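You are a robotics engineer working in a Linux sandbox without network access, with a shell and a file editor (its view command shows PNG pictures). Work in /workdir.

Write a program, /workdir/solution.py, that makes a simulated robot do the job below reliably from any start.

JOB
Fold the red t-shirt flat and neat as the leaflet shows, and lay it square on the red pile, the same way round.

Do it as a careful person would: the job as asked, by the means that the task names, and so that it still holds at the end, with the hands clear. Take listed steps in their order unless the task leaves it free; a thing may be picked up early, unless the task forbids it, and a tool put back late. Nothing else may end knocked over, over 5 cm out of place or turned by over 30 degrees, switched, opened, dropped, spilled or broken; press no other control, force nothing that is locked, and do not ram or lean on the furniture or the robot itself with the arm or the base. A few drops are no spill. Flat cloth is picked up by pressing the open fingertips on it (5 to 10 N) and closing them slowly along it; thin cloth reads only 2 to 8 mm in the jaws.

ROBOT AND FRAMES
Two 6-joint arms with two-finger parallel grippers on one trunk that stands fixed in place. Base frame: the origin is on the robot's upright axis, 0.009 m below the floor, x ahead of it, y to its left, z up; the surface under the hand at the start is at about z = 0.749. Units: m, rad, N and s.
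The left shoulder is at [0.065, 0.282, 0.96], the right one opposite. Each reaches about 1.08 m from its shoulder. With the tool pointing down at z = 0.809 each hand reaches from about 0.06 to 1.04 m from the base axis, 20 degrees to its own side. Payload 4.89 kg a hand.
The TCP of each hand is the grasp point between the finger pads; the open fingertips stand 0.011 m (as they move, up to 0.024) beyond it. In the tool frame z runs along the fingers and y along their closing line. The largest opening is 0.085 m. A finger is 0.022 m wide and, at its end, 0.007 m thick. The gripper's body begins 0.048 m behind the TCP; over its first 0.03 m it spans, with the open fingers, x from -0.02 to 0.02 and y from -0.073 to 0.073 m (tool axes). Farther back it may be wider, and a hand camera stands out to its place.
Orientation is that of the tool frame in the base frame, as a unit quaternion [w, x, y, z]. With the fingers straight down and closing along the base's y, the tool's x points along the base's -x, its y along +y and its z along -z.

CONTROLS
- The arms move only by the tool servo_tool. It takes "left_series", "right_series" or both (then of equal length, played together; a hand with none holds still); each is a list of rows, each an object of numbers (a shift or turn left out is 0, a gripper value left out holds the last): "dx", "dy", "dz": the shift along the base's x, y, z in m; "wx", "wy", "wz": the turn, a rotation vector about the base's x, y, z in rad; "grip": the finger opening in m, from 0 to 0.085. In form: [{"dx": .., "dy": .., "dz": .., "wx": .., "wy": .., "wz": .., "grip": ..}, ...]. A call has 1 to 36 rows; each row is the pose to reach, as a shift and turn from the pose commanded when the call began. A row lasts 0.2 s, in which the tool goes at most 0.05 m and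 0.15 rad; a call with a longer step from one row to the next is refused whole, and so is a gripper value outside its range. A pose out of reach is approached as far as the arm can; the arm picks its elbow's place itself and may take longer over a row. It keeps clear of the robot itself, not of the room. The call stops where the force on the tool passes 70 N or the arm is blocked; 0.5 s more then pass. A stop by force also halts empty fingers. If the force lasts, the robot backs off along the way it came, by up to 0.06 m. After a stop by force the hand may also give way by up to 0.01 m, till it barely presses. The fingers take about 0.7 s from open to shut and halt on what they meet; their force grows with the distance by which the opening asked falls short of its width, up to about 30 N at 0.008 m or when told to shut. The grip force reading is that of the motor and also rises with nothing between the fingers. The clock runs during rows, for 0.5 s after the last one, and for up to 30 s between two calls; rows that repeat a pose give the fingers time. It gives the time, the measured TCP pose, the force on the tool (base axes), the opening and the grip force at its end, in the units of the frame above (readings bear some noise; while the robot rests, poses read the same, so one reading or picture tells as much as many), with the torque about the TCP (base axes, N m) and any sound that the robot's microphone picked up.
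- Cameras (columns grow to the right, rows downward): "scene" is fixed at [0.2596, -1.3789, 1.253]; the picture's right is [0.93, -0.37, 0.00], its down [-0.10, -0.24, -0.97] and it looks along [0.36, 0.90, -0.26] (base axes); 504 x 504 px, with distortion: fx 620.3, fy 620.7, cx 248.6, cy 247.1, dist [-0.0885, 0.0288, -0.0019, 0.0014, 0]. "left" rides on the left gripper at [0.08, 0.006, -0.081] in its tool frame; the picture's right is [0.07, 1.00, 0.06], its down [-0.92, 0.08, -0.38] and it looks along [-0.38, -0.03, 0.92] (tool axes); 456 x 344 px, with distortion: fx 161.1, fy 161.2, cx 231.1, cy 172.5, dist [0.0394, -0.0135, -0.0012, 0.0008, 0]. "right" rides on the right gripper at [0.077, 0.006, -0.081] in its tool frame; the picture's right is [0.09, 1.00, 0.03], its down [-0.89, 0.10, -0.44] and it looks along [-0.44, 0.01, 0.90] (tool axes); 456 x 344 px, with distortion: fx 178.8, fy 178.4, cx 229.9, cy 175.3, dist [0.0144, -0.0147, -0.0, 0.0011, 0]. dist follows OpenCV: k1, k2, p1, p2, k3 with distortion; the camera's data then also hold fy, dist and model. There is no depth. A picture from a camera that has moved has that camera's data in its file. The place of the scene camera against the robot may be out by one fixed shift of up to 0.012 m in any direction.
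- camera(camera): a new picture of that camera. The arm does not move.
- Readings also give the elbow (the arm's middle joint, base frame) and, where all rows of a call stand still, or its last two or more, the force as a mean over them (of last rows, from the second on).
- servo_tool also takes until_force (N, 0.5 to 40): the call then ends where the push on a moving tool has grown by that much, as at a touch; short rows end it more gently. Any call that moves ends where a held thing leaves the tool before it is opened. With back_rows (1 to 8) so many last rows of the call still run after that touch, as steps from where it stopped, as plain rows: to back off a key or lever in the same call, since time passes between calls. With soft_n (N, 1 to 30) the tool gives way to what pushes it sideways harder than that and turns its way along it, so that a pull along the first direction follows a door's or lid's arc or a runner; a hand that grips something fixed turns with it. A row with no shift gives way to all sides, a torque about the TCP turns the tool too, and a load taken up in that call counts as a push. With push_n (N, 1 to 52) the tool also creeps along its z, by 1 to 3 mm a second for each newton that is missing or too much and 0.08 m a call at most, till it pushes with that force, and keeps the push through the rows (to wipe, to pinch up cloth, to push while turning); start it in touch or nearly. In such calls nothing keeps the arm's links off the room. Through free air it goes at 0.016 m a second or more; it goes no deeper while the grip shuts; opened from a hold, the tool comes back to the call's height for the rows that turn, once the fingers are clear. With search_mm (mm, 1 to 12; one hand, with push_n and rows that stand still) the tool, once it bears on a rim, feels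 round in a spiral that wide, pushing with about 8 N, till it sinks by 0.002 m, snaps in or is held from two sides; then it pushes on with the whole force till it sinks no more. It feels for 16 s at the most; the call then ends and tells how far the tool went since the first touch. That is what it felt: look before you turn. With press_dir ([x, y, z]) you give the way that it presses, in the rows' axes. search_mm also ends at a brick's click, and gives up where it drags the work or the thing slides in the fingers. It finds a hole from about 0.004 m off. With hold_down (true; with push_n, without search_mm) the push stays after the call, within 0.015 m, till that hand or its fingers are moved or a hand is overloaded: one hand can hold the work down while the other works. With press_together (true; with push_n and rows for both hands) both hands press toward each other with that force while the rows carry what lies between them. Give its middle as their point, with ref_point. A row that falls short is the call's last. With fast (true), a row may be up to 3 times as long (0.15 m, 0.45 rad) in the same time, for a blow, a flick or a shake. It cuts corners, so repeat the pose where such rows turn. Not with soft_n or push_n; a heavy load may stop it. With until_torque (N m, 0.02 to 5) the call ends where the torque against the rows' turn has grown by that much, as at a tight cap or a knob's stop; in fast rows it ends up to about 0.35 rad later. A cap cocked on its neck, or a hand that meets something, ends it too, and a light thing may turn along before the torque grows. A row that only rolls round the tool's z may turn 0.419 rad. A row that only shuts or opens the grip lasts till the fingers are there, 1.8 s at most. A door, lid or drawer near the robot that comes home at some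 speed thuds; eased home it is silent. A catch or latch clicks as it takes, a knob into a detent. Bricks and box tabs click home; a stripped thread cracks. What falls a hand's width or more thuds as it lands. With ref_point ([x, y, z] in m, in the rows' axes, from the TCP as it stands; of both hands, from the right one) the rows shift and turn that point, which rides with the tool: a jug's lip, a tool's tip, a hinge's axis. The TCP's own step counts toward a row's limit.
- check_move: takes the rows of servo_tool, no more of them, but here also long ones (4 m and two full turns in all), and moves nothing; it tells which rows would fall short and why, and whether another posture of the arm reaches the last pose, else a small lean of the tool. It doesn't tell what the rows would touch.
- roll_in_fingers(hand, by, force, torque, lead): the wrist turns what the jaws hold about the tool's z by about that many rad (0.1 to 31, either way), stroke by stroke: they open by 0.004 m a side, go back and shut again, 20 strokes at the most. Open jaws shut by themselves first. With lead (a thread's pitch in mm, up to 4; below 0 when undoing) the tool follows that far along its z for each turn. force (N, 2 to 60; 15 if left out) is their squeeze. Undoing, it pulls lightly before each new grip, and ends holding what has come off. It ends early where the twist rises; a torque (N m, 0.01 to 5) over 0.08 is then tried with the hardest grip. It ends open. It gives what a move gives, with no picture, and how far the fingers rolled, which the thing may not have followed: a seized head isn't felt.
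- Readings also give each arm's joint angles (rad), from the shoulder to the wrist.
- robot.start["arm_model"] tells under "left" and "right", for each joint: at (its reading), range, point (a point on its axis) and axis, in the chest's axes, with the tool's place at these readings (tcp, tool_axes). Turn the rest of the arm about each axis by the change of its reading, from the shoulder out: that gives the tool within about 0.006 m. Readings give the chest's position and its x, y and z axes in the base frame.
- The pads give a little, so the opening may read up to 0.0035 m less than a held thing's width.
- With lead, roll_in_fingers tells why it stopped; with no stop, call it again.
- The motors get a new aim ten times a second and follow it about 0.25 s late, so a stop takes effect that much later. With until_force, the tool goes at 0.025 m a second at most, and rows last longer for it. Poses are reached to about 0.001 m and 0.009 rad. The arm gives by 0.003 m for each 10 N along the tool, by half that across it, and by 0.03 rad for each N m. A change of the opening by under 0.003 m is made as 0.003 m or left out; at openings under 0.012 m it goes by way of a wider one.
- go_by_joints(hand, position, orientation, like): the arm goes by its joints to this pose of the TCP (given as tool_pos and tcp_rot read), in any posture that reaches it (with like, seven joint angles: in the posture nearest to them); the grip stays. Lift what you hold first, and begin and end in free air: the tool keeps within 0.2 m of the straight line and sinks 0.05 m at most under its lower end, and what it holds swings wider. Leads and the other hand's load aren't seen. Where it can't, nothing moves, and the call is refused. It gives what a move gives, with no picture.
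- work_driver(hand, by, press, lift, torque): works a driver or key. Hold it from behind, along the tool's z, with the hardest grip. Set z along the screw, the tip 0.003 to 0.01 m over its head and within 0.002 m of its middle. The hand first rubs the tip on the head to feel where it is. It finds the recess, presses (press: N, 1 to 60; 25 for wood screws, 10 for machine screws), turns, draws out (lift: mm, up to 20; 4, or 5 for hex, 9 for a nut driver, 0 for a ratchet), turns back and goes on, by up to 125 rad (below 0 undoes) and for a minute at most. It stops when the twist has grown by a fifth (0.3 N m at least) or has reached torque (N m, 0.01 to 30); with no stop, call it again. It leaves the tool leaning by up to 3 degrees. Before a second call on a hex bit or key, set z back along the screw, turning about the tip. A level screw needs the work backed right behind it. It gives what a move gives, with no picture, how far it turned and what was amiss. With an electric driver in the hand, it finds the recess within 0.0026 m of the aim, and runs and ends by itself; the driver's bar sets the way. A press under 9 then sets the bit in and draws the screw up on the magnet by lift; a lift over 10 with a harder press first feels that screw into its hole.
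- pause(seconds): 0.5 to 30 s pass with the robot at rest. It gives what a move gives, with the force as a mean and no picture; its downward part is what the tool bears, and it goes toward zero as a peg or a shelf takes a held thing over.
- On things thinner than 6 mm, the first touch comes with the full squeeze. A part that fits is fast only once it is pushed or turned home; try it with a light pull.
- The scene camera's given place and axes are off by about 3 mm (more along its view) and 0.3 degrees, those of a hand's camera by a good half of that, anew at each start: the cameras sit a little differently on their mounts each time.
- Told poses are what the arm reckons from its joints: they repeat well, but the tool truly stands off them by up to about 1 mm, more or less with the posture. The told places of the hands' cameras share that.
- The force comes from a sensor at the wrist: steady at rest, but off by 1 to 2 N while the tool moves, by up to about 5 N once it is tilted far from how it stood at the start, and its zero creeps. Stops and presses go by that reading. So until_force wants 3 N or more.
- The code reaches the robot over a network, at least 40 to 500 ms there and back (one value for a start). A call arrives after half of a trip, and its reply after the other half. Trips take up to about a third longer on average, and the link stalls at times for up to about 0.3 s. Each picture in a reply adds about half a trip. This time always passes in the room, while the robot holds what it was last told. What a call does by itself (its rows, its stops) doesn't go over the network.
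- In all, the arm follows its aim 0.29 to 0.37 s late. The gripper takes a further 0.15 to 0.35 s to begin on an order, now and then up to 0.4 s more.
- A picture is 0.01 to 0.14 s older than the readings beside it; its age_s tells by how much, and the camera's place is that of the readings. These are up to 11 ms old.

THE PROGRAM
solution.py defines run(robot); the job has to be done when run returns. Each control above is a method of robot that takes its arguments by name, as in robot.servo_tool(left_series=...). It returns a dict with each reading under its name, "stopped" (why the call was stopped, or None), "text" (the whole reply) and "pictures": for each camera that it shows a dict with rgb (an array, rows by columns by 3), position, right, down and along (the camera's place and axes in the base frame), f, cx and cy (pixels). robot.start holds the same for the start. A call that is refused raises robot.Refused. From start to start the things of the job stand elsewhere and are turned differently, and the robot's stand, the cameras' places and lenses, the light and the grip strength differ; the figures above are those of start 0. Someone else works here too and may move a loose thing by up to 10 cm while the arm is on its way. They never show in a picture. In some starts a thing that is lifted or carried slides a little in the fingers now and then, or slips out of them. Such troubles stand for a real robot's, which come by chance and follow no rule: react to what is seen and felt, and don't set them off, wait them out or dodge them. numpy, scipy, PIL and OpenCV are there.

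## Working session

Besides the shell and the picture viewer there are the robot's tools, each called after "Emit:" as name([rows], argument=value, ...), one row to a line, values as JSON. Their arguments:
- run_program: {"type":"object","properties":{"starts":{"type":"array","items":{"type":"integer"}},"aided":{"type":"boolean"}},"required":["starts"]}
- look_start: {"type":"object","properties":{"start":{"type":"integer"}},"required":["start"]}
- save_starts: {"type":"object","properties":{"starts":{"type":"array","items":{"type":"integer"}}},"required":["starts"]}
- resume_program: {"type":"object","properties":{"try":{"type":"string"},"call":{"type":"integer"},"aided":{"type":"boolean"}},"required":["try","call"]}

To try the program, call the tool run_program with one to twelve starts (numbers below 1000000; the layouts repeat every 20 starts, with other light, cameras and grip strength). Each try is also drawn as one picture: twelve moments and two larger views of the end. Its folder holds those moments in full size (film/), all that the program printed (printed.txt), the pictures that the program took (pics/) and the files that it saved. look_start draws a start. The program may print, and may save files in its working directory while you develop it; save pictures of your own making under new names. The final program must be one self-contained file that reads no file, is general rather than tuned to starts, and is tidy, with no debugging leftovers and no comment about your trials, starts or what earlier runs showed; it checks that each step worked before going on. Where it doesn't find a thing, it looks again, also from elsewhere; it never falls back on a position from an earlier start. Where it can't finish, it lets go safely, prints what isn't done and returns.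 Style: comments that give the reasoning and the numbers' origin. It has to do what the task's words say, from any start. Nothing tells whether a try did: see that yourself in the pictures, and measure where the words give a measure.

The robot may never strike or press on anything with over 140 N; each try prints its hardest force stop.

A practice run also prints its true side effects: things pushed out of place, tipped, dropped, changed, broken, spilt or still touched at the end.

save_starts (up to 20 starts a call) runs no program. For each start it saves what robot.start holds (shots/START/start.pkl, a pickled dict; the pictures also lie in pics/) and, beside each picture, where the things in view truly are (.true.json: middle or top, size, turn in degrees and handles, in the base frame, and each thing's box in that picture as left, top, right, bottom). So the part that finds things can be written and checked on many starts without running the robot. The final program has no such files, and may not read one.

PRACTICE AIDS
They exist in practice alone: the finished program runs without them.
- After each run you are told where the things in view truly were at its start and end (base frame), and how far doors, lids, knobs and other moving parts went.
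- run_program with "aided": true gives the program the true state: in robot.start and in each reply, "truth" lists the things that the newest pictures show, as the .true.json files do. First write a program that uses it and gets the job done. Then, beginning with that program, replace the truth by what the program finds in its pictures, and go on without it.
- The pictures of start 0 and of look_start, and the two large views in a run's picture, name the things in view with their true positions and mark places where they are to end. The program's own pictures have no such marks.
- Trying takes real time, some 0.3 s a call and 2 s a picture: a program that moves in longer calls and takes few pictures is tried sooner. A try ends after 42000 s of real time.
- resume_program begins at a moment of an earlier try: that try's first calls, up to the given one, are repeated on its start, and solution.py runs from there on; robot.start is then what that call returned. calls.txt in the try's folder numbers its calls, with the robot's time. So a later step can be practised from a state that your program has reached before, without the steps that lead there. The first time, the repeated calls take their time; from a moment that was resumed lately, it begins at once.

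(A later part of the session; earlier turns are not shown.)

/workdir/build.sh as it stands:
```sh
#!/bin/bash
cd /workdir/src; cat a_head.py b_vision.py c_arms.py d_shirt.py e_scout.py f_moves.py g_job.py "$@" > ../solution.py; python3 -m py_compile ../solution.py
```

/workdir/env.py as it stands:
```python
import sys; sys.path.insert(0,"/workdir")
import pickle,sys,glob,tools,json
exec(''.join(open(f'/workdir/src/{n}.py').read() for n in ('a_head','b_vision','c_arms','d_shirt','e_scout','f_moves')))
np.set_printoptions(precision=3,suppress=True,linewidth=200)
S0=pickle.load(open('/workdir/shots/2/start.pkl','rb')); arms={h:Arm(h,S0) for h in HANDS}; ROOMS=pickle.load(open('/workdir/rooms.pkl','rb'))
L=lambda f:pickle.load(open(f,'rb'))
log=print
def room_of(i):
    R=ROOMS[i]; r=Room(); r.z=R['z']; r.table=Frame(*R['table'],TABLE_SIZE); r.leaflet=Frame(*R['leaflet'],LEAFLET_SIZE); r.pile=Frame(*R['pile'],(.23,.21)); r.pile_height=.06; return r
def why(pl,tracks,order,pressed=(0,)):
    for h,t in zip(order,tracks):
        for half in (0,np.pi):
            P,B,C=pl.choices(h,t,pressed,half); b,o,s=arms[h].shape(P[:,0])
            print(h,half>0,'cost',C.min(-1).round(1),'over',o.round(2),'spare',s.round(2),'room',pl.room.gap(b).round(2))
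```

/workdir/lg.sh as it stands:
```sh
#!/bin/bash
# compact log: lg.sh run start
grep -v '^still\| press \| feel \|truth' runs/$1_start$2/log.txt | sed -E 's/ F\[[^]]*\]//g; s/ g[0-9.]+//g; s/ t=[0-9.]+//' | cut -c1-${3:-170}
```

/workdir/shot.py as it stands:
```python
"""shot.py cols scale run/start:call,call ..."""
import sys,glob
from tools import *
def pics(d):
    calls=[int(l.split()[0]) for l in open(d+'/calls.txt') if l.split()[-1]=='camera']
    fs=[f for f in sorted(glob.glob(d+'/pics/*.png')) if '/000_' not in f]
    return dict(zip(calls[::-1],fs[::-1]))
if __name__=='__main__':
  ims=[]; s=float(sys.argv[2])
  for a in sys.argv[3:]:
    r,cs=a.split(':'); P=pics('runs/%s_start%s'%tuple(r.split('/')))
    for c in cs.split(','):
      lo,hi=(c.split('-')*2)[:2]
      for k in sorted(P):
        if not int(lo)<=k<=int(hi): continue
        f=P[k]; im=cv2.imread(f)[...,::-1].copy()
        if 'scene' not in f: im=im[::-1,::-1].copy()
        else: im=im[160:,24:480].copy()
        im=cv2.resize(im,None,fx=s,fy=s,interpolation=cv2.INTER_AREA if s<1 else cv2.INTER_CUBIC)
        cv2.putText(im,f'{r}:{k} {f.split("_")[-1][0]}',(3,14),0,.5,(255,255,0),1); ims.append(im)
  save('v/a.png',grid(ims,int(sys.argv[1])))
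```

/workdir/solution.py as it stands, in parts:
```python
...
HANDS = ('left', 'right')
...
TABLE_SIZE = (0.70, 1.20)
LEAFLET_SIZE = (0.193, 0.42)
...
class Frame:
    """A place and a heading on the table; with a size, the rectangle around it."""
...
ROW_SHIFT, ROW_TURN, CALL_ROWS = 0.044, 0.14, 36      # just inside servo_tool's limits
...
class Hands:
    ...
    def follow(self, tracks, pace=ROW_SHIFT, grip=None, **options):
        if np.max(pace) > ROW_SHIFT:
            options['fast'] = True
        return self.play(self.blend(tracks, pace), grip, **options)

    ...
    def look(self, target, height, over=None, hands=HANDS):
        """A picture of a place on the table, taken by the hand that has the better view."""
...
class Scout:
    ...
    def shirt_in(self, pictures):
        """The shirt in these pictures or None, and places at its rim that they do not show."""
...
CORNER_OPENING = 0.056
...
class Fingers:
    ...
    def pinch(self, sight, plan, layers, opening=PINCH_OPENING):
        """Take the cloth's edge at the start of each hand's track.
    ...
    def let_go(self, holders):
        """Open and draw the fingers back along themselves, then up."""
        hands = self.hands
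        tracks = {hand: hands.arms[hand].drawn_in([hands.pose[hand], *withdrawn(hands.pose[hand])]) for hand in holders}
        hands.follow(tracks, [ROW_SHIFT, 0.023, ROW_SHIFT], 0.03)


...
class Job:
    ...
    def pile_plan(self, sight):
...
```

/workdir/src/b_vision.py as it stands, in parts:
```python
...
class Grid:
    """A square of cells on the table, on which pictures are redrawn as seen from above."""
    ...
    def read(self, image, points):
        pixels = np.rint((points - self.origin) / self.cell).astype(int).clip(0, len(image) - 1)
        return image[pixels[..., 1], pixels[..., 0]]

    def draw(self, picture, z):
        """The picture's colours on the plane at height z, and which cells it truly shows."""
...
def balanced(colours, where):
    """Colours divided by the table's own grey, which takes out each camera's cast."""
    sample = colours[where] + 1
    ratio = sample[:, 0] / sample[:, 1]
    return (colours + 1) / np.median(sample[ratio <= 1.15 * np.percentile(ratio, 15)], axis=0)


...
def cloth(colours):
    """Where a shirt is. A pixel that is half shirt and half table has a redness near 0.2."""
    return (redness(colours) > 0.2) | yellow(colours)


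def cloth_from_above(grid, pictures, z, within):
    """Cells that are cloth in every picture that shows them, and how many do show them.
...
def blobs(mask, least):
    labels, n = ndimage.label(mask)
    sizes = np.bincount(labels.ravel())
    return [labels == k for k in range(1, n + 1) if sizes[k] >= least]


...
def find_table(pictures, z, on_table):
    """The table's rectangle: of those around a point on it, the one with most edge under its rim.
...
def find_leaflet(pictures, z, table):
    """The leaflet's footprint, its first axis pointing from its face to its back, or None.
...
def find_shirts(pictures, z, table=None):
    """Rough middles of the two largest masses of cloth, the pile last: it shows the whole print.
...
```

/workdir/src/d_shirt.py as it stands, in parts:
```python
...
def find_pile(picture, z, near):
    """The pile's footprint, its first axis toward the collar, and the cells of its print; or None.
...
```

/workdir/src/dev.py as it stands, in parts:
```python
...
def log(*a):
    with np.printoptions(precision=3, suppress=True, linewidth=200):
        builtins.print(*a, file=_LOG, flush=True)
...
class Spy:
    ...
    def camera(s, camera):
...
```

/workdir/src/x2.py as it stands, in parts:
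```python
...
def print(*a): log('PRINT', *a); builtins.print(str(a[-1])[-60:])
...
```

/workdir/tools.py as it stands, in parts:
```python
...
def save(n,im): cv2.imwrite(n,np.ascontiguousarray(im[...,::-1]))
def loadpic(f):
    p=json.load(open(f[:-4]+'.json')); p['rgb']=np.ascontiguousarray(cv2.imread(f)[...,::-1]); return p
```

```bash
cd /workdir && ./lg.sh 013 122 | tail -40; ls runs/013_start122 runs/013_start122/pk | head -80; cat mock.py
```

```text
>> lay_by_hem cpu=11
#47 [916 +3.2] pinch l:[0.627 0.231 0.762] w0.0033 r:[0.489 -0.022 0.761] w0.0033 
#48 [1015 +3.8] lay_by_hem l:[0.913 0.095 1.254] w0.0027 r:[0.777 -0.183 1.26] w0.0033 
#49 [1154 +4.6] lay_by_hem l:[0.482 0.326 0.775] w0.0027 r:[0.33 0.059 0.774] w0.0027 
#52 [1236 +3.1] let_go l:[0.484 0.335 0.899] w0.0297 r:[0.314 0.067 0.895] w0.03 
sight 58 [0.599 0.078] 0.1743
fit ((), False) 0.023 [0.597 0.083] -28.2
>> lay_by_hem cpu=30
#64 [1423 +2.8] pinch l:[0.484 0.314 0.761] w0.0036 r:[0.338 0.054 0.761] w0.0027 
#65 [1515 +3.1] lay_by_hem l:[0.253 0.291 1.26] w0.0033 r:[0.256 -0.01 1.26] w0.0027 
#66 [1621 +4.5] lay_by_hem l:[0.763 0.304 0.773] w0.0033 r:[0.759 0.001 0.776] w0.0027 
#69 [1663 +3.0] let_go l:[0.782 0.305 0.894] w0.0303 r:[0.758 0.001 0.901] w0.03 
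sight 75 [0.539 0.146] 0.1718
fit ((), False) 0.028 [0.548 0.145] 181.3
>> fold_side cpu=42
#81 [1787 +2.8] pinch l:[0.752 0.297 0.762] w0.0027 r:[0.416 0.37 0.761] w0.0033 
#82 [1876 +3.2] fold l:[0.753 0.198 0.771] w0.0027 r:[0.423 0.111 0.772] w0.0033 
#85 [1918 +2.8] let_go l:[0.754 0.172 0.887] w0.0297 r:[0.423 0.084 0.888] w0.0303 
sight 91 [0.545 0.108] 0.1337
fit ((), False) 0.097 [0.551 0.078] 181.9
fit ((1,), False) 0.093 [0.551 0.078] 183.4
fit ((-1,), False) 0.023 [0.548 0.149] 182.6
>> fold_side cpu=44
#97 [2033 +2.8] pinch l:[0.761 0.011 0.762] w0.0027 r:[0.426 -0.077 0.762] w0.0027 
#98 [2114 +3.2] fold l:[0.755 0.111 0.771] w0.0027 r:[0.414 0.168 0.772] w0.0027 
#101 [2147 +2.8] let_go l:[0.754 0.136 0.888] w0.0297 r:[0.413 0.194 0.889] w0.03 
sight 107 [0.549 0.144] 0.0988
fit ((1, -1), False) 0.024 [0.552 0.144] 182.1
>> fold_hem cpu=45
#113 [2209 +2.8] pinch l:[0.767 0.225 0.763] w0.0039 r:[0.765 0.076 0.763] w0.0036 
#114 [2271 +4.8] fold l:[0.348 0.2 0.785] w0.0033 r:[0.338 0.058 0.78] w0.0036 
#117 [2303 +3.0] let_go l:[0.345 0.18 0.905] w0.0303 r:[0.307 0.051 0.892] w0.0297 
sight 123 [0.434 0.139] 0.0482
fit ((1, -1), True) 0.013 [0.55  0.143] 181.6
>> put_on_pile cpu=47
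#131 [2394 +2.8] pinch r:[0.521 0.142 0.764] w0.0048 
#132 [2422 +2.8] put_on_pile r:[0.374 0.138 1.077] w0.0045 
#133 [2465 +4.8] put_on_pile r:[0.656 -0.574 1.045] w0.0045 
#134 [2505 +3.7] put_on_pile r:[0.414 -0.547 0.84] w0.0045 
#136 [2526 +2.7] let_go r:[0.412 -0.567 0.961] w0.0303 
runs/013_start122:
calls.txt
film
film.png
log.txt
pics
pk
printed.txt
solution.py

runs/013_start122/pk:
002_left.pkl
003_right.pkl
005_left.pkl
006_right.pkl
015_right.pkl
017_right.pkl
019_left.pkl
021_left.pkl
023.sight
023_right.pkl
025_right.pkl
026_left.pkl
037_left.pkl
039_left.pkl
041.sight
041_right.pkl
043_left.pkl
044_right.pkl
054_left.pkl
056_left.pkl
058.sight
058_right.pkl
060_right.pkl
061_left.pkl
071_left.pkl
073_left.pkl
075.sight
075_right.pkl
077_left.pkl
078_right.pkl
087_left.pkl
089_left.pkl
091.sight
091_right.pkl
093_left.pkl
094_right.pkl
103_left.pkl
105_left.pkl
107.sight
107_right.pkl
109_right.pkl
110_left.pkl
119_left.pkl
121_left.pkl
123.sight
123_right.pkl
125_right.pkl
127_right.pkl
138_right.pkl
140_left.pkl
"""kinematic stand-in for the robot: python3 mock.py ROOM [START]"""
import sys,os,pickle,time
i=int(sys.argv[1]); st=sys.argv[2] if len(sys.argv)>2 else str(i)
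R=pickle.load(open('/workdir/rooms.pkl','rb'))[i]; S0=pickle.load(open('/workdir/shots/2/start.pkl','rb'))
d=f'/workdir/mk/m_start{st}'; os.system(f'rm -rf {d}'); os.makedirs(d); os.chdir(d)
exec(compile(open('/workdir/solution.py').read(),'/workdir/solution.py','exec'))
SEEN=set()
def pf(p,R,y):
    q=pose_from(p,R); q[3]=y+wrap(q[3]-y); return q
def warn(*a):
    f=sys._getframe(2); n=[]
    while f: n.append(f.f_code.co_name); f=f.f_back
    k=(a[0],*[x for x in n if x not in('servo_tool','play','follow','g')][:3])
    if k not in SEEN: SEEN.add(k); builtins.print(*a,*k[1:])
class Mock:
    class Refused(Exception): pass
    def __init__(s):
        s.start=S0; s.p={h:np.array(S0[h+'_tool_pos']) for h in HANDS}; s.R={h:Rotation.from_quat(np.roll(S0[h+'_tcp_rot'],-1)).as_matrix() for h in HANDS}
        s.w={h:.085 for h in HANDS}; s.f={h:0 for h in HANDS}; s.t=0; s.awake=0; s.hold={}; s.arms={h:Arm(h,S0) for h in HANDS}; s.yaw={h:0 for h in HANDS}
        g=lattice(np.arange(-.3,.3,.003),np.arange(-.3,.3,.003)).reshape(-1,2); poly=OUTLINE[::4].astype('f4')
        s.M=g[[cv2.pointPolygonTest(poly,tuple(q),False)>0 for q in g]]
        v=TOP-s.M[:,0]; s.pr=(v>.103)&(np.abs(s.M[:,1])<(0.2-v)*.44)|(np.abs(v-.235)<.014)&(np.abs(s.M[:,1])<.063); s.up=np.ones(len(s.M),bool); s.lay=np.zeros(len(s.M))
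        s.X=Frame(R['heap'][0],R['heap'][1]-np.pi/2).world(s.M*[.3,.42]); s.heap=True; s.up[:]=False
        s.table=Frame(*R['table'],TABLE_SIZE); s.pile=Frame(*R['pile'],(.228,.205)); s.z=R['z']
    def tip(s,h): return s.p[h]+.024*s.R[h][:,2]
    def floor(s,h):
        t=s.tip(h); Rm=np.abs(s.R[h][2]); b=s.z+.06*(s.pile.outside(t)<0); on=np.linalg.norm(s.X-t[:2],axis=1).min()<.02
        return b+max(.006*on-Rm[1]*s.w[h]/2,Rm[1]*(s.w[h]/2+.007))+.011*Rm[0]-tip_rise(s.w[h])
    def reply(s,stopped=None):
        r={'time':round(s.t,1),'stopped':stopped,'text':''}
        for h in HANDS: r.update({h+'_tool_pos':s.p[h].round(4).tolist(),h+'_tcp_rot':np.roll(Rotation.from_matrix(s.R[h]).as_quat(),1).tolist(),h+'_ft_force':[0,0,s.f[h]],h+'_torque':[0,0,0],h+'_width':.0035 if h in s.hold else round(s.w[h],4),h+'_finger_force':20})
        return r
    def servo_tool(s,left_series=None,right_series=None,fast=False,until_force=None,push_n=None,**k):
        ser={h:x for h,x in (('left',left_series),('right',right_series)) if x}; p0=dict(s.p); R0=dict(s.R); n=len(next(iter(ser.values()))); assert n<=36
        t0={h:s.tip(h) for h in ser}; stop=None; T=s.t
        for j in range(n):
            s.t+=.2
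            for h,rows in ser.items():
                r=rows[j]; p=p0[h]+[r.get(c,0) for c in('dx','dy','dz')]; Rm=Rotation.from_rotvec([r.get(c,0) for c in('wx','wy','wz')]).as_matrix()@R0[h]
                m=3 if fast else 1
                if np.linalg.norm(p-s.p[h])>.05*m+.01*bool(push_n) or Rotation.from_matrix(Rm@s.R[h].T).magnitude()>.15*m: raise s.Refused(f'row {j} too long {np.linalg.norm(p-s.p[h])} {Rotation.from_matrix(Rm@s.R[h].T).magnitude()}')
                s.p[h],s.R[h]=p,Rm; s.w[h]=r.get('grip',s.w[h]); assert 0<=s.w[h]<=.085
                pen=s.floor(h)-s.tip(h)[2]; s.f[h]=0
                if push_n or pen>0:
                    s.f[h]=7; s.p[h]=p+[0,0,pen]
                    if until_force: stop='as much as was asked'
                    elif pen>.004 and not push_n: warn('  !! pressed',h,round(pen,3))
            P={h:pf(s.p[h],s.R[h],s.yaw[h]) for h in HANDS}; s.yaw={h:P[h][3] for h in HANDS}; sh={h:s.arms[h].shape(P[h]) for h in HANDS}
            for h in ser:
                if sh[h][1]>.008 or sh[h][2]<-.04: warn('  !! reach',h,j,P[h].round(2),sh[h][1].round(3),sh[h][2].round(3))
            if gap_between(sh['left'][0],sh['right'][0])<-.01: warn('  !! arms',j,gap_between(sh['left'][0],sh['right'][0]).round(3))
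            for h in ser:
                dist=np.linalg.norm(s.X-s.tip(h)[:2],axis=1)
                if s.w[h]<.002 and h not in s.hold and s.f[h] and dist.min()<.01: s.hold[h]=None; s.top=0; s.trail=[]
                if h in s.hold and push_n: s.hold[h]=(s.tip(h)[:2],P[h][3])
            if s.hold:
                mid=np.mean([s.tip(h) for h in s.hold],0); s.top=max(s.top,mid[2]-s.z); s.trail.append(mid)
                if until_force and len(s.hold)==2 and np.linalg.norm(s.tip('left')-s.tip('right'))>.46: stop='as much as was asked'
                if all(s.w[h]>.01 for h in s.hold): s.release()
            if stop: break
        s.t+=.7
        if push_n and all(s.w[h]>.06 for h in ser):
            a=np.mean([t0[h] for h in ser],0)[:2]; b=np.mean([s.tip(h) for h in ser],0)[:2]; h=list(ser)[0]
            s.X=Frame(b,wrap(s.yaw[h]-pf(p0[h],R0[h],0)[3])).world(s.X-a)
        if s.hold or push_n or (not until_force and min(min(s.tip(h)[2],t0[h][2]) for h in ser)<s.z+.04): s.awake+=s.t-T
        return s.reply(stop)
    def release(s):
        A=np.array([v[0] for v in s.hold.values()]); B=np.array([s.tip(h)[:2] for h in s.hold]); tr=np.array(s.trail); a,b=A.mean(0),B.mean(0)
        if s.top>.3:
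            back=unit(tr[np.flatnonzero(tr[:,2]>s.z+.2)[-1],:2]-b)
            if s.pile.outside(b)<0:
                u=unit(s.X.mean(0)-a); s.X=Frame(b,angle_of(back)).world(Frame(a,angle_of(u)).local(s.X)*[1,-1]); s.up=~s.up; s.lay=-s.lay
            elif s.heap:
                l=unit(s.tip('left')[:2]-s.tip('right')[:2]); v=TOP-.16-s.M[:,0]; s.X=b+np.abs(v)[:,None]*back+s.M[:,1:]*l*.95
                s.up=(v<0)^(left_of(back)@l<0); s.lay=s.up*1.; s.heap=False
            else:
                l0=unit(A[0]-A[1]); u=left_of(l0); u*=np.sign((s.X.mean(0)-a)@u); l1=unit(B[0]-B[1]); k=np.linalg.norm(s.X-A[0],axis=1).argmin()
                s.up[:]=s.up[k]^((left_of(u)@l0)*(left_of(back)@l1)<0); s.lay[:]=0
                s.X=b+(s.M[:,:1]+TOP-.025)*back+s.M[:,1:]*np.sign(s.M[k,1])*l1
        elif s.top<.035: s.X=s.X+b-a
        else:
            u=unit(b-a); e=(s.X-(a+b)/2)@u; m=e<0; s.X[m]-=2*e[m,None]*u; s.up[m]=~s.up[m]; s.lay[m]=2*s.lay.max()+1-s.lay[m]
        s.hold={}
    def camera(s,camera):
        s.t+=.3
        h=camera if camera in HANDS else 'left'; p=dict(S0['pictures'][h]); R0=Rotation.from_quat(np.roll(S0[h+'_tcp_rot'],-1)).as_matrix(); D=s.R[h]@R0.T
        p['position']=s.p[h]+D@(np.array(p['position'])-S0[h+'_tool_pos']); p['dist']=[0]*5; p['fy']=p['f']
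        for k in('right','down','along'): p[k]=D@p[k]
        u,v=np.meshgrid(np.arange(456),np.arange(344)); ray=((u-p['cx'])/p['f'])[...,None]*p['right']+((v-p['cy'])/p['f'])[...,None]*p['down']+p['along']
        hit=lambda z:(p['position']+ray*((z-p['position'][2])/np.minimum(ray[...,2:],-1e-3)))[...,:2]
        im=np.full((344,456,3),130,'u1'); q=hit(s.z+.055); im[s.pile.outside(q)<0]=(170,50,50); l=s.pile.local(q); vv=.114-l[...,0]; im[(vv>.103)&(np.abs(l[...,1])<(.2-vv)*.44)]=(230,200,80)
        tex=np.zeros((600,600),'u1'); o=np.argsort(s.lay,kind='stable'); c=np.rint((s.X[o]+[0,1.2])/.004).astype(int); tex[c[:,1],c[:,0]]=1+(s.pr&s.up)[o]
        q=((hit(s.z+(.07 if s.pile.outside(s.X.mean(0))<0 else .004))+[0,1.2])/.004).astype('f4'); t=cv2.remap(cv2.medianBlur(tex,3),q,None,cv2.INTER_NEAREST); im[t==1]=(170,50,50); im[t==2]=(230,200,80)
        p['rgb']=im; return dict(s.reply(),pictures={camera:p})
def survey(self):
    r=self.room; r.z=R['z']; r.table=Frame(*R['table'],TABLE_SIZE); r.leaflet=Frame(*R['leaflet'],LEAFLET_SIZE); r.pile=Frame(*R['pile'],(.23,.21)); r.pile_height=.06; self.shirt_at=np.array(R['heap'][0]); self.measure_pile()
Scout.survey=survey
REC=[]
_play=Hands.play
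def play(self,rows,grip=None,**o):
    r=_play(self,rows,grip,**o); REC.append((sys._getframe(1).f_code.co_name+'/'+sys._getframe(2).f_code.co_name,{h:(np.array([self.pose[h]]) if 'until_force' in o else v) for h,v in rows.items()},self.width('right'))); return r
Hands.play=play
m=Mock(); t0=time.time(); print=log
run(m); builtins.print('room',i,'sim',round(m.t),'awake',round(m.awake),'cpu',round(time.time()-t0),'on pile',m.pile.local(m.X).min(0).round(3),m.pile.local(m.X).max(0).round(3))
pickle.dump(REC,open('rec.pkl','wb'))
```

```bash
cd /workdir && ./lg.sh 013 24 | tail -30; python3 shot.py 3 1 013/122:107-125
```

```text
sight 132 [ 0.502 -0.117] 0.0332
>> shake_out cpu=64
#139 [2622 +3.4] pinch l:[0.511 -0.008 0.767] w0.0048 r:[0.5 -0.22 0.763] w0.0041 
#140 [2667 +4.0] shake_out l:[0.368 0.368 1.259] w0.0048 r:[0.229 0.071 1.258] w0.0036 
#141 [2684 +1.8] shake_out l:[0.374 0.381 1.26] w0.0048 r:[0.225 0.057 1.259] w0.0041 row 5 (right hand): the force on the tool changed by as much as 
#142 [2787 +5.1] shake_out l:[0.83 0.154 0.775] w0.0048 r:[0.694 -0.148 0.773] w0.0036 
#145 [2828 +3.2] let_go l:[0.839 0.145 0.898] w0.0295 r:[0.711 -0.156 0.894] w0.0295 
sight 151 [0.704 0.12 ] 0.0772
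>> shake_out cpu=68
#158 [2968 +3.0] pinch l:[0.731 0.3 0.763] w0.0036 r:[0.698 -0.116 0.762] w0.0031 
#159 [3008 +3.5] shake_out l:[0.382 0.398 1.258] w0.0031 r:[0.216 0.04 1.259] w0.0031 
#160 [3069 +4.2] shake_out l:[0.412 0.458 1.262] w0.0036 r:[0.188 -0.024 1.261] w0.0031 row 17 (right hand): the force on the tool changed by as much as
#161 [3113 +4.7] shake_out l:[0.868 0.234 0.774] w0.0031 r:[0.657 -0.229 0.773] w0.0031 
#164 [3141 +3.3] let_go l:[0.876 0.227 0.898] w0.0305 r:[0.673 -0.237 0.894] w0.03 
sight 170 [0.689 0.045] 0.0949
>> shake_out cpu=74
#177 [3212 +3.0] pinch l:[0.75 0.276 0.761] w0.0031 r:[0.674 -0.222 0.761] w0.0036 
#178 [3244 +3.5] shake_out l:[0.401 0.436 1.259] w0.0031 r:[0.197 0.002 1.258] w0.0031 
#179 [3277 +2.8] shake_out l:[0.417 0.469 1.262] w0.0031 r:[0.182 -0.033 1.263] w0.0031 
#180 [3337 +4.7] shake_out l:[0.873 0.245 0.774] w0.0031 r:[0.652 -0.241 0.773] w0.0031 
#183 [3365 +3.3] let_go l:[0.88 0.238 0.898] w0.03 r:[0.669 -0.248 0.895] w0.0305 
sight 189 [0.651 0.064] 0.1044
>> shake_out cpu=78
#195 [3442 +2.9] pinch l:[0.852 0.238 0.764] w0.0031 r:[0.651 -0.218 0.762] w0.0041 
#196 [3486 +4.3] shake_out l:[0.4 0.436 1.258] w0.0031 r:[0.198 0.003 1.259] w0.0041 
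#197 [3523 +2.9] shake_out l:[0.418 0.468 1.262] w0.0031 r:[0.182 -0.033 1.262] w0.0041 
#198 [3562 +4.8] shake_out l:[0.873 0.245 0.774] w0.0031 r:[0.652 -0.24 0.773] w0.0041 
#201 [3592 +4.4] let_go l:[0.88 0.237 0.897] w0.03 r:[0.669 -0.248 0.894] w0.03 
sight 207 [0.673 0.07 ] 0.1047
PRINT Not done time
```

View /workdir/v/a.png

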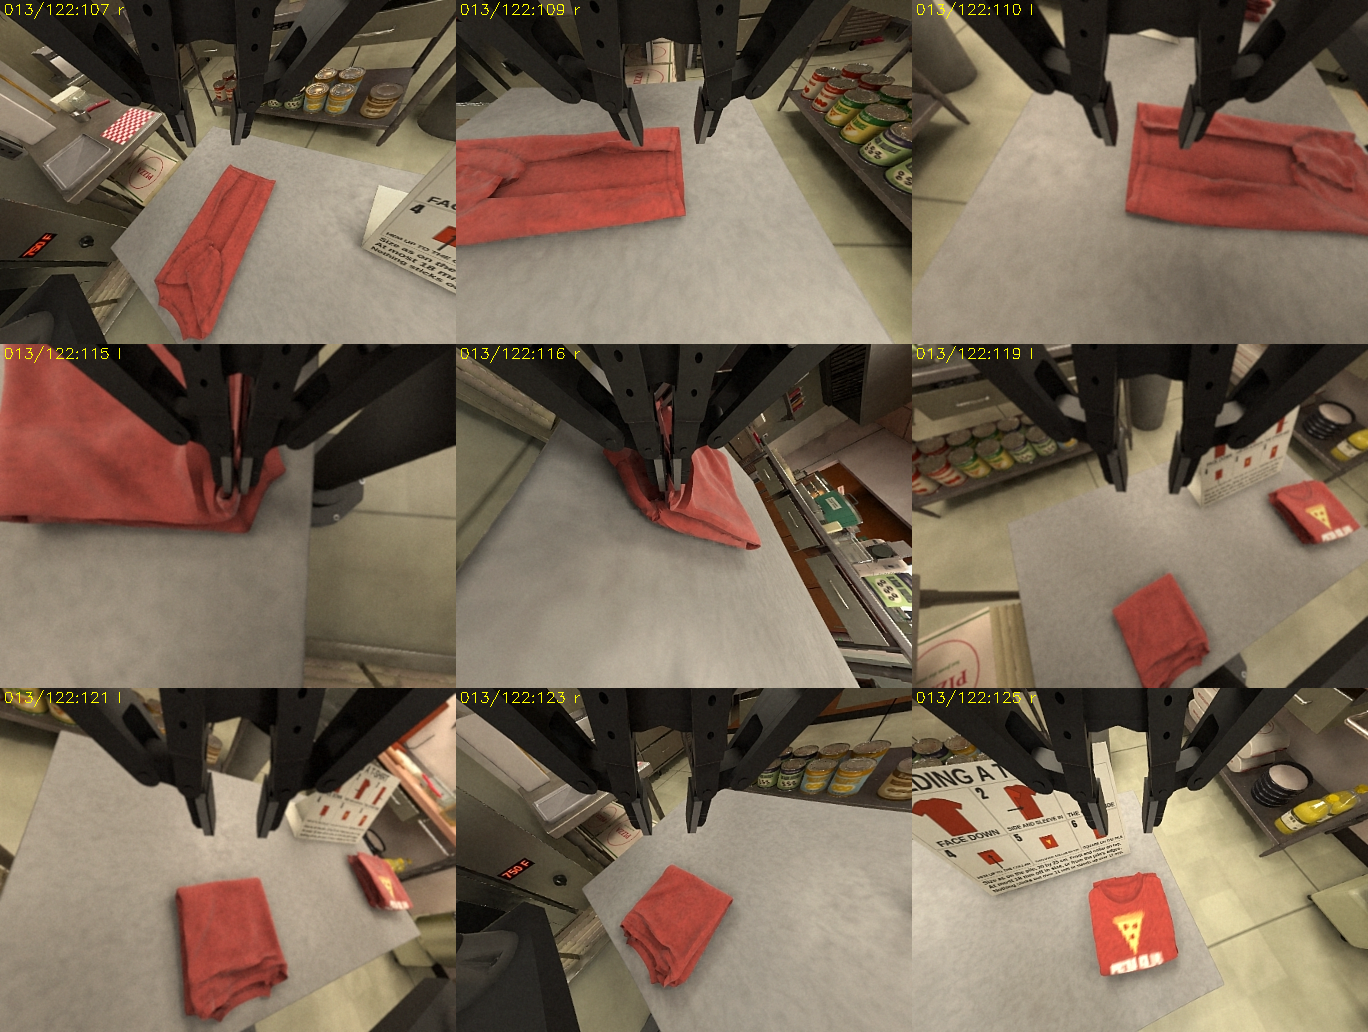

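```bash
cd /workdir && grep ' feel ' runs/013_start122/log.txt | cut -c1-150; grep ' feel ' runs/013_start24/log.txt | cut -c1-150; grep -n "def feel" -A18 runs/013_start122/solution.py | tail -9; head -16 runs/013_start122/calls.txt; ls runs/013_start122/pics | head -12; cat tools.py | head -40
```

```text
#9 [20 t=20.0 +5.4] feel l:[0.721 0.302 0.758] F[0.4 -0.1 1.5] w0.0444 g0.4 row 24 (left hand): the force on the tool changed by as much as 
#10 [21 t=21.4 +1.4] feel l:[0.72 0.303 0.859] F[-0.6 -0.4 -0.1] w0.0444 g0.0 
#12 [33 t=33.4 +5.0] feel r:[0.503 -0.56 0.818] F[-0.5 0.3 0.9] w0.0444 g0.0 row 21 (right hand): the force on the tool changed by as much as
#13 [36 t=34.8 +1.4] feel r:[0.502 -0.56 0.915] F[-0.7 -0.3 0.1] w0.0444 g0.0 
#9 [24 t=21.0 +5.4] feel l:[0.609 0.267 0.757] F[-0.6 0.2 1.2] w0.0437 g0.4 row 24 (left hand): the force on the tool changed by as much as 
#10 [25 t=22.6 +1.6] feel l:[0.609 0.267 0.859] F[-0.1 0.4 0.3] w0.0437 g0.1 
#12 [37 t=34.0 +4.8] feel r:[0.529 -0.447 0.819] F[0.3 -0.1 0.8] w0.0444 g0.0 row 20 (right hand): the force on the tool changed by as much as
#13 [39 t=35.5 +1.5] feel r:[0.529 -0.447 0.915] F[0.2 -0.4 0.4] w0.0444 g0.1 
892-        lean = np.linalg.norm(pose[4:])
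893-        z = self.hands.pose[hand][2] + tip_rise(PINCH_OPENING) - 0.011 * np.sin(lean)
894-        self.hands.follow({hand: [raised(pose, 0.06)]})
895-        if not touched:
896-            raise GiveUp('no surface was felt where one was seen')
897-        return z
898-
899-    def sight_pile(self):
900-        room = self.room
1 3.1 s servo_tool
2 3.2 s camera
3 3.5 s camera
4 6.2 s servo_tool
5 6.4 s camera
6 6.6 s camera
7 7.1 s camera
8 14.6 s servo_tool
9 20.0 s servo_tool
10 21.4 s servo_tool
11 28.4 s servo_tool
12 33.4 s servo_tool
13 34.8 s servo_tool
14 38.2 s servo_tool
15 38.4 s camera
16 40.7 s servo_tool
000_left.json
000_left.png
000_right.json
000_right.png
000_scene.json
000_scene.png
002_left.json
002_left.png
003_right.json
003_right.png
006_left.json
006_left.png
import numpy as np, cv2, pickle, json
def project(p, X):
    X=np.asarray(X,float); R=np.array([p['right'],p['down'],p['along']],float)
    c=(X-np.array(p['position']))@R.T
    z=c[...,2]; x=c[...,0]/z; y=c[...,1]/z
    k1,k2,p1,p2,k3=p.get('dist',[0]*5); r2=x*x+y*y
    g=1+k1*r2+k2*r2*r2+k3*r2**3
    xd=x*g+2*p1*x*y+p2*(r2+2*x*x); yd=y*g+p1*(r2+2*y*y)+2*p2*x*y
    u=p['f']*xd+p['cx']; v=p.get('fy',p['f'])*yd+p['cy']
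    bad=(z<=0.01)|(r2>3.6)
    return np.where(bad,-1e4,u),np.where(bad,-1e4,v)
def ortho(p,z,x0=0.1,x1=1.5,y0=-1.0,y1=0.9,res=0.005,rgb=None):
    xs=np.arange(x1,x0,-res); ys=np.arange(y1,y0,-res)
    X,Y=np.meshgrid(xs,ys,indexing='ij')
    u,v=project(p,np.stack([X,Y,X*0+z],-1))
    return cv2.remap(p['rgb'] if rgb is None else rgb,u.astype('f4'),v.astype('f4'),cv2.INTER_LINEAR)
def grid(ims,n):
    ims=list(ims)
    h=max(i.shape[0] for i in ims); w=max(i.shape[1] for i in ims)
    ims=[cv2.copyMakeBorder(i,0,h-i.shape[0],0,w-i.shape[1],cv2.BORDER_CONSTANT) for i in ims]
    while len(ims)%n: ims.append(ims[0]*0)
    return np.vstack([np.hstack(ims[i:i+n]) for i in range(0,len(ims),n)])
def save(n,im): cv2.imwrite(n,np.ascontiguousarray(im[...,::-1]))
def loadpic(f):
    p=json.load(open(f[:-4]+'.json')); p['rgb']=np.ascontiguousarray(cv2.imread(f)[...,::-1]); return p
```

```bash
cd /workdir && cat > mkroom.py <<'EOF'
"""mkroom.py run start z pile_call shirtx shirty calls..."""
exec(open('/workdir/env.py').read())
run,st,z,pc=sys.argv[1:5]; z=float(z); d=f'runs/{run}_start{st}'
P=lambda n:L(glob.glob(f'{d}/pk/{int(n):03d}_*.pkl')[0])
pics=[P(n) for n in (2,3,5,6)]
sc=[f for f in sorted(glob.glob(d+'/pics/*scene.png'))][1]
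sh=find_shirts(pics,z); allp=pics+[tools.loadpic(sc)]
t=find_table(allp,z,sh[0]); l=find_leaflet(allp,z,t); p,pr=find_pile(P(pc),z+.055,sh[1])
R=dict(z=z,table=(t.centre,t.angle),leaflet=(l.centre,l.angle),pile=(p.centre,p.angle),heap=(sh[0],0))
print(R,p.size); ROOMS[int(st)]=R; pickle.dump(ROOMS,open('rooms.pkl','wb'))
EOF
python3 -c "
import pickle
for s,n in((122,123),(24,109)): print(pickle.load(open(f'runs/013_start{s}/pk/{n}.sight','rb'))[0])
"; ls runs/013_start24/pk | sed -n 40,56p | tr '\n' ' '; for s in 22 28 32 36; do python3 -c "
import pickle,glob
print($s,pickle.load(open(sorted(glob.glob('runs/013_start$s/pk/*.sight'))[0],'rb'))[0], sorted(glob.glob('runs/013_start$s/pk/*'))[:6])"; done | cut -c1-300
```

```text
0.7357049319792296
0.7352048839795657
109.sight 109_right.pkl 111_right.pkl 113_right.pkl 114_left.pkl 128_right.pkl 130_left.pkl 132.sight 132_right.pkl 134_right.pkl 135_left.pkl 147_left.pkl 149_left.pkl 151.sight 151_right.pkl 153_right.pkl 154_left.pkl 22 0.7482053159730858 ['runs/013_start22/pk/002_left.pkl', 'runs/013_start22/pk/003_right.pkl', 'runs/013_start22/pk/005_left.pkl', 'runs/013_start22/pk/006_right.pkl', 'runs/013_start22/pk/015_right.pkl', 'runs/013_start22/pk/017_left.pkl']
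28 0.7463050759764458 ['runs/013_start28/pk/002_left.pkl', 'runs/013_start28/pk/003_right.pkl', 'runs/013_start28/pk/005_left.pkl', 'runs/013_start28/pk/006_right.pkl', 'runs/013_start28/pk/015_right.pkl', 'runs/013_start28/pk/017_left.pkl']
32 0.7376048359798056 ['runs/013_start32/pk/002_left.pkl', 'runs/013_start32/pk/003_right.pkl', 'runs/013_start32/pk/005_left.pkl', 'runs/013_start32/pk/006_right.pkl', 'runs/013_start32/pk/015_right.pkl', 'runs/013_start32/pk/017_right.pkl']
36 0.7312050759776457 ['runs/013_start36/pk/002_left.pkl', 'runs/013_start36/pk/003_right.pkl', 'runs/013_start36/pk/005_left.pkl', 'runs/013_start36/pk/006_right.pkl', 'runs/013_start36/pk/015_right.pkl', 'runs/013_start36/pk/017_right.pkl']
```

```bash
cd /workdir && cp rooms.pkl rooms_old.pkl && python3 mkroom.py 013 122 0.7357 125 && python3 mkroom.py 013 24 0.7352 111 && python3 mkroom.py 013 22 0.7482 15 && python3 mkroom.py 013 28 0.7463 15 && python3 mkroom.py 013 32 0.7376 15 && python3 mkroom.py 013 36 0.7312 15
cat > src/x6.py <<'EOF'

import glob
CFG = {}
exec(open('/workdir/cfg.py').read())
def load_job(robot):
    job = Job(Spy(robot)); R = pickle.load(open('/workdir/rooms.pkl', 'rb'))[ROOM]; r = job.room
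    r.z = R['z']; r.table = Frame(*R['table'], TABLE_SIZE); r.leaflet = Frame(*R['leaflet'], LEAFLET_SIZE); r.pile = Frame(*R['pile'], (.23, .21)); r.pile_height = .06
    job.scout.shirt_at = np.array(FRAME[:2]); job.frame = Frame(FRAME[:2], np.radians(FRAME[2])); job.laid = True
    sight = job.scout.shirt_in([pickle.load(open(glob.glob(f'/workdir/{SRC}/pk/{n:03d}_*.pkl')[0], 'rb')) for n in PICS])[0]
    return job, sight
def run(robot):
    job, sight = load_job(robot)
    try: experiment(job, sight)
    except Setback as e:
        log('SETBACK', e); print('SETBACK', e)
        for c in ('scene', *HANDS): job.hands.robot.camera(camera=c)
EOF
cat > cfg.py <<'EOF'
ROOM=122; SRC='runs/013_start122'; PICS=(119,121,123); FRAME=(0.55,0.143,181.6)
def experiment(job, sight):
    hands=job.hands; cam=lambda *c:[hands.robot.camera(camera=x) for x in c]
    plan = job.pile_plan(sight)
    log(plan)
    job.scout.still_there=lambda *a:True
    job.fingers.pinch(sight, plan, 4, CORNER_OPENING)
    cam(*HANDS)
    hands.follow({hand: track[1:3] for hand, track in plan.items()})
    cam('scene',*HANDS)
    hands.follow({hand: track[3:8] for hand, track in plan.items()}, [ROW_SHIFT] * 4 + [0.035])
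    cam('scene',*HANDS)
    hands.follow({hand: track[8:] for hand, track in plan.items()}, [0.035] * 2 + [0.02])
    cam('scene',*HANDS)
    job.fingers.let_go(plan)
    hands.look(job.room.pile.centre, 0.35)
    cam('scene')
EOF
./build.sh dev.py x6.py
cat > dry.py <<'EOF'
"""run the resume experiment's planning offline"""
import os,sys,pickle
os.makedirs('/workdir/mk/dry_start0',exist_ok=True); os.chdir('/workdir/mk/dry_start0')
exec(compile(open('/workdir/solution.py').read(),'/workdir/solution.py','exec'))
np.set_printoptions(precision=3,suppress=True,linewidth=200); log=builtins.print
class R: start=pickle.load(open('/workdir/shots/2/start.pkl','rb')); Refused=KeyError
job,sight=load_job(R)
exec(sys.argv[1])
EOF
python3 dry.py "p=job.pile_plan(sight); [print(h,'\n',t) for h,t in p.items()]"
```

```text
Traceback (most recent call last):
  File "/workdir/mkroom.py", line 8, in <module>
    t=find_table(allp,z,sh[0]); l=find_leaflet(allp,z,t); p,pr=find_pile(P(pc),z+.055,sh[1])
                                                          ^^^^
TypeError: cannot unpack non-iterable NoneType object
Traceback (most recent call last):
  File "/workdir/dry.py", line 7, in <module>
    job,sight=load_job(R)
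              ~~~~~~~~^^^
  File "/workdir/solution.py", line 1547, in load_job
    job = Job(Spy(robot)); R = pickle.load(open('/workdir/rooms.pkl', 'rb'))[ROOM]; r = job.room
                               ~~~~~~~~~~~~~~~~~~~~~~~~~~~~~~~~~~~~~~~~~~~~~^^^^^^
KeyError: 122
```

```bash
cd /workdir && cat > t1.py <<'EOF'
exec(open('/workdir/env.py').read())
import os
for d in sorted(glob.glob('runs/0*_start*')):
    fs=[glob.glob(f'{d}/pk/{n:03d}_*.pkl') for n in (2,3,5,6)]
    if not all(fs): continue
    pics=[L(f[0]) for f in fs]; z=.745
    grid = Grid((0.75, 0), 0.9, 0.004)
    within, agreeing = (grid.xy[..., 0] > 0.2) & (np.linalg.norm(grid.xy, axis=-1) < 1.35), 2
    common, count, printed = cloth_from_above(grid, pics, z + 0.02, within)
    found = blobs(ndimage.binary_opening(common & (count >= agreeing), iterations=4), 0.014 / grid.cell ** 2)
    print(d,[(grid.xy[b].mean(0),round(b.sum()*16e-6,3),printed[b].mean().round(3)) for b in found])
EOF
python3 t1.py | sed 's/np.float64//g;s/array//g' | cut -c1-200
```

```text
runs/011_start1 [(([ 0.62 , -0.437]), (0.044), (0.094)), (([ 0.679, -0.054]), (0.025), (0.0))]
runs/011_start10 [(([ 0.522, -0.234]), (0.043), (0.1)), (([0.589, 0.117]), (0.027), (0.005))]
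runs/011_start19 [(([ 0.912, -0.525]), (0.045), (0.173)), (([0.978, 0.035]), (0.029), (0.003))]
runs/011_start2 [(([ 0.568, -0.523]), (0.014), (0.0)), (([0.554, 0.054]), (0.026), (0.007))]
runs/011_start4 [(([ 0.528, -0.447]), (0.045), (0.09)), (([ 0.579, -0.034]), (0.023), (0.006))]
runs/011_start7 [(([ 0.547, -0.582]), (0.039), (0.095)), (([ 0.846, -0.21 ]), (0.027), (0.002))]
runs/013_start122 [(([ 0.561, -0.548]), (0.021), (0.003)), (([0.554, 0.053]), (0.025), (0.005))]
runs/013_start22 [(([ 0.561, -0.453]), (0.044), (0.11)), (([0.604, 0.155]), (0.028), (0.004))]
runs/013_start24 [(([ 0.573, -0.429]), (0.025), (0.014)), (([ 0.578, -0.032]), (0.027), (0.01))]
runs/013_start28 [(([ 0.85 , -0.451]), (0.044), (0.105)), (([0.82 , 0.074]), (0.028), (0.005))]
runs/013_start32 [(([ 0.481, -0.557]), (0.039), (0.05)), (([ 0.637, -0.065]), (0.025), (0.005))]
runs/013_start36 [(([ 0.608, -0.51 ]), (0.044), (0.102)), (([ 0.638, -0.02 ]), (0.025), (0.009))]
```

```bash
cd /workdir && diff <(sed -n '/^def balanced/,/^def blobs/p' runs/013_start122/solution.py) <(sed -n '/^def balanced/,/^def blobs/p' src/b_vision.py); cat > t1.py <<'EOF'
exec(open('/workdir/env.py').read())
ims=[]
for d in ('runs/011_start2','runs/013_start122','runs/013_start24'):
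    fs=[glob.glob(f'{d}/pk/{n:03d}_*.pkl') for n in (2,3,5,6)]
    pics=[L(f[0]) for f in fs]; z=.745
    grid = Grid((0.75, 0), 0.9, 0.004)
    within, agreeing = (grid.xy[..., 0] > 0.2) & (np.linalg.norm(grid.xy, axis=-1) < 1.35), 2
    common, count, printed = cloth_from_above(grid, pics, z + 0.02, within)
    for p in pics:
        c,s=grid.draw(p,z+.02); b=balanced(c,s&within); im=(np.clip(b*128,0,255)*s[...,None]).astype('u1'); m=cloth(b)&s
        im[m&~ndimage.binary_erosion(m)]=(0,255,0); ims.append(im[40:300,110:260].transpose(1,0,2)[::-1,::-1])
    ims.append((np.dstack([common,common&(count>1),printed])*255).astype('u1')[40:300,110:260].transpose(1,0,2)[::-1,::-1])
tools.save('v/a.png',tools.grid([np.ascontiguousarray(i) for i in ims],5))
EOF
python3 t1.py
```

```text
38c38
<             printed += yellow(colours) & shown
---
>             printed += (colours[..., 1] > 0.8) & shown
```

View /workdir/v/a.png

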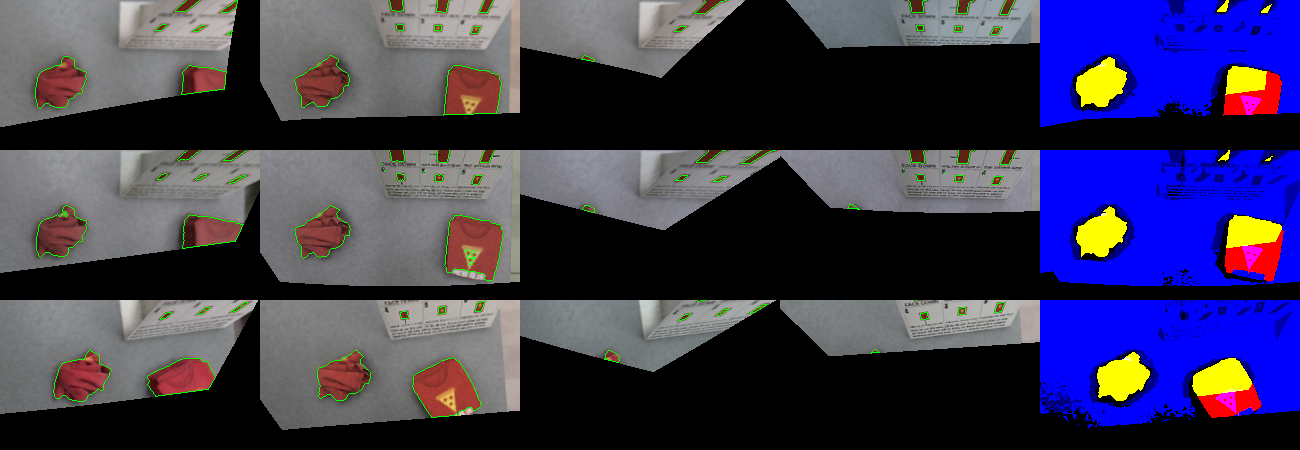

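```bash
cd /workdir && sed -i 's/p,pr=find_pile(P(pc),z+.055,sh\[1\])/sh=find_shirts(pics,z,t); p,pr=find_pile(P(pc),z+.055,sh[1])/' mkroom.py && (python3 mkroom.py 013 122 0.7357 125 && python3 mkroom.py 013 24 0.7352 111 && python3 mkroom.py 013 22 0.7482 15 && python3 mkroom.py 013 28 0.7463 15 && python3 mkroom.py 013 32 0.7376 15 && python3 mkroom.py 013 36 0.7312 15) | sed 's/array//g' | cut -c1-250; python3 dry.py "p=job.pile_plan(sight); [print(h,'\n',t) for h,t in p.items()]" | cut -c1-100
```

```text
{'z': 0.7357, 'table': (([ 0.617, -0.123]), -0.0174532925199433), 'leaflet': (([ 0.782, -0.408]), 6.239552075879728), 'pile': (([ 0.498, -0.549]), -0.16514901078242872), 'heap': (([0.553, 0.053]), 0)} [0.227 0.208]
{'z': 0.7352, 'table': (([ 0.607, -0.083]), 0.08726646259971647), 'leaflet': (([ 0.862, -0.413]), 0.1308996938995747), 'pile': (([ 0.52 , -0.446]), 0.5070981290897905), 'heap': (([ 0.577, -0.031]), 0)} [0.227 0.208]
{'z': 0.7482, 'table': (([ 0.677, -0.018]), -0.017453292519943295), 'leaflet': (([ 0.832, -0.283]), 6.239552075879728), 'pile': (([ 0.551, -0.445]), -0.16514927709853922), 'heap': (([0.605, 0.154]), 0)} [0.228 0.209]
{'z': 0.7463, 'table': (([ 0.881, -0.05 ]), 0.013089969389957472), 'leaflet': (([ 1.121, -0.3  ]), 0.0), 'pile': (([ 0.833, -0.448]), 0.3217505394672231), 'heap': (([0.819, 0.074]), 0)} [0.228 0.207]
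overshoot 0.025 1.7124434859357858 0.1570031846810759
right 
 [[ 0.546  0.046  0.741 -2.328 -0.08   0.076]
 [ 0.485  0.064  0.866 -1.74  -0.014  0.489]
 [ 0.365  0.061  1.036 -1.543 -0.017  0.611]
 [ 0.402 -0.112  1.037 -1.591  0.012  0.611]
 [ 0.439 -0.285  1.038 -1.639  0.042  0.609]
 [ 0.475 -0.458  1.039 -1.688  0.071  0.607]
 [ 0.512 -0.631  1.041 -1.736  0.1    0.603]
 [ 0.63  -0.651  1.031 -1.736  0.1    0.603]
 [ 0.508 -0.63   0.921 -1.507  0.305  0.589]
 [ 0.411 -0.614  0.836 -1.061  0.679  0.565]
 [ 0.387 -0.61   0.816 -0.951  0.716  0.757]]
left 
 [[ 0.539  0.243  0.741 -0.757 -0.076 -0.08 ]
 [ 0.48   0.221  0.866 -1.345  0.014 -0.489]
 [ 0.36   0.218  1.036 -1.543  0.017 -0.611]
 [ 0.404  0.045  1.037 -1.423  0.175 -0.698]
 [ 0.449 -0.129  1.038 -1.303  0.324 -0.802]
 [ 0.493 -0.302  1.039 -1.183  0.462 -0.923]
 [ 0.538 -0.476  1.041 -1.063  0.589 -1.059]
 [ 0.656 -0.496  1.031 -1.063  0.589 -1.059]
 [ 0.534 -0.476  0.921 -1.468  0.382 -0.87 ]
 [ 0.437 -0.459  0.836 -2.46   0.315 -0.749]
 [ 0.412 -0.455  0.816 -2.634  0.297 -0.716]]Traceback (most recent call last):
  File "/workdir/mkroom.py", line 8, in <module>
    t=find_table(allp,z,sh[0]); l=find_leaflet(allp,z,t); sh=find_shirts(pics,z,t); p,pr=find_pile(P(pc),z+.055,sh[1])
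                                                                                    ^^^^
TypeError: cannot unpack non-iterable NoneType object
```

Emit:
resume_program(try="runs/013_start122", call=123, aided=true)

```text
start 122: the program ran to its end; ended at 332 s after 22 calls; force stops 0; side effects: none; picture: runs/016_start122/film.png
truly, at the start (base frame, m): red t-shirt middle [0.557, 0.053, 0.765], its own corners (two of the hem, then the upper outer ends) [[0.477, 0.062, 0.736], [0.55, 0.023, 0.739], [0.557, -0.034, 0.736], [0.489, 0.133, 0.736]], the middle of its top edge [0.658, 0.042, 0.744], 18% lying open; shirt leaflet middle [0.795, -0.409, 0.868], turned -91.0 degrees
truly, at the end (base frame, m): red t-shirt middle [0.491, -0.551, 0.81], its own corners (two of the hem, then the upper outer ends) [[0.609, -0.512, 0.813], [0.579, -0.667, 0.801], [0.552, -0.553, 0.804], [0.527, -0.575, 0.807]], the middle of its top edge [0.625, -0.56, 0.798], 30% lying open; folded red t-shirt middle [0.499, -0.547, 0.787], turned -99.0 degrees; folded red t-shirt middle [0.501, -0.56, 0.766], turned -98.0 degrees; folded red t-shirt middle [0.507, -0.556, 0.745], turned -100.0 degrees; shirt leaflet middle [0.795, -0.409, 0.868], turned -91.0 degrees
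```

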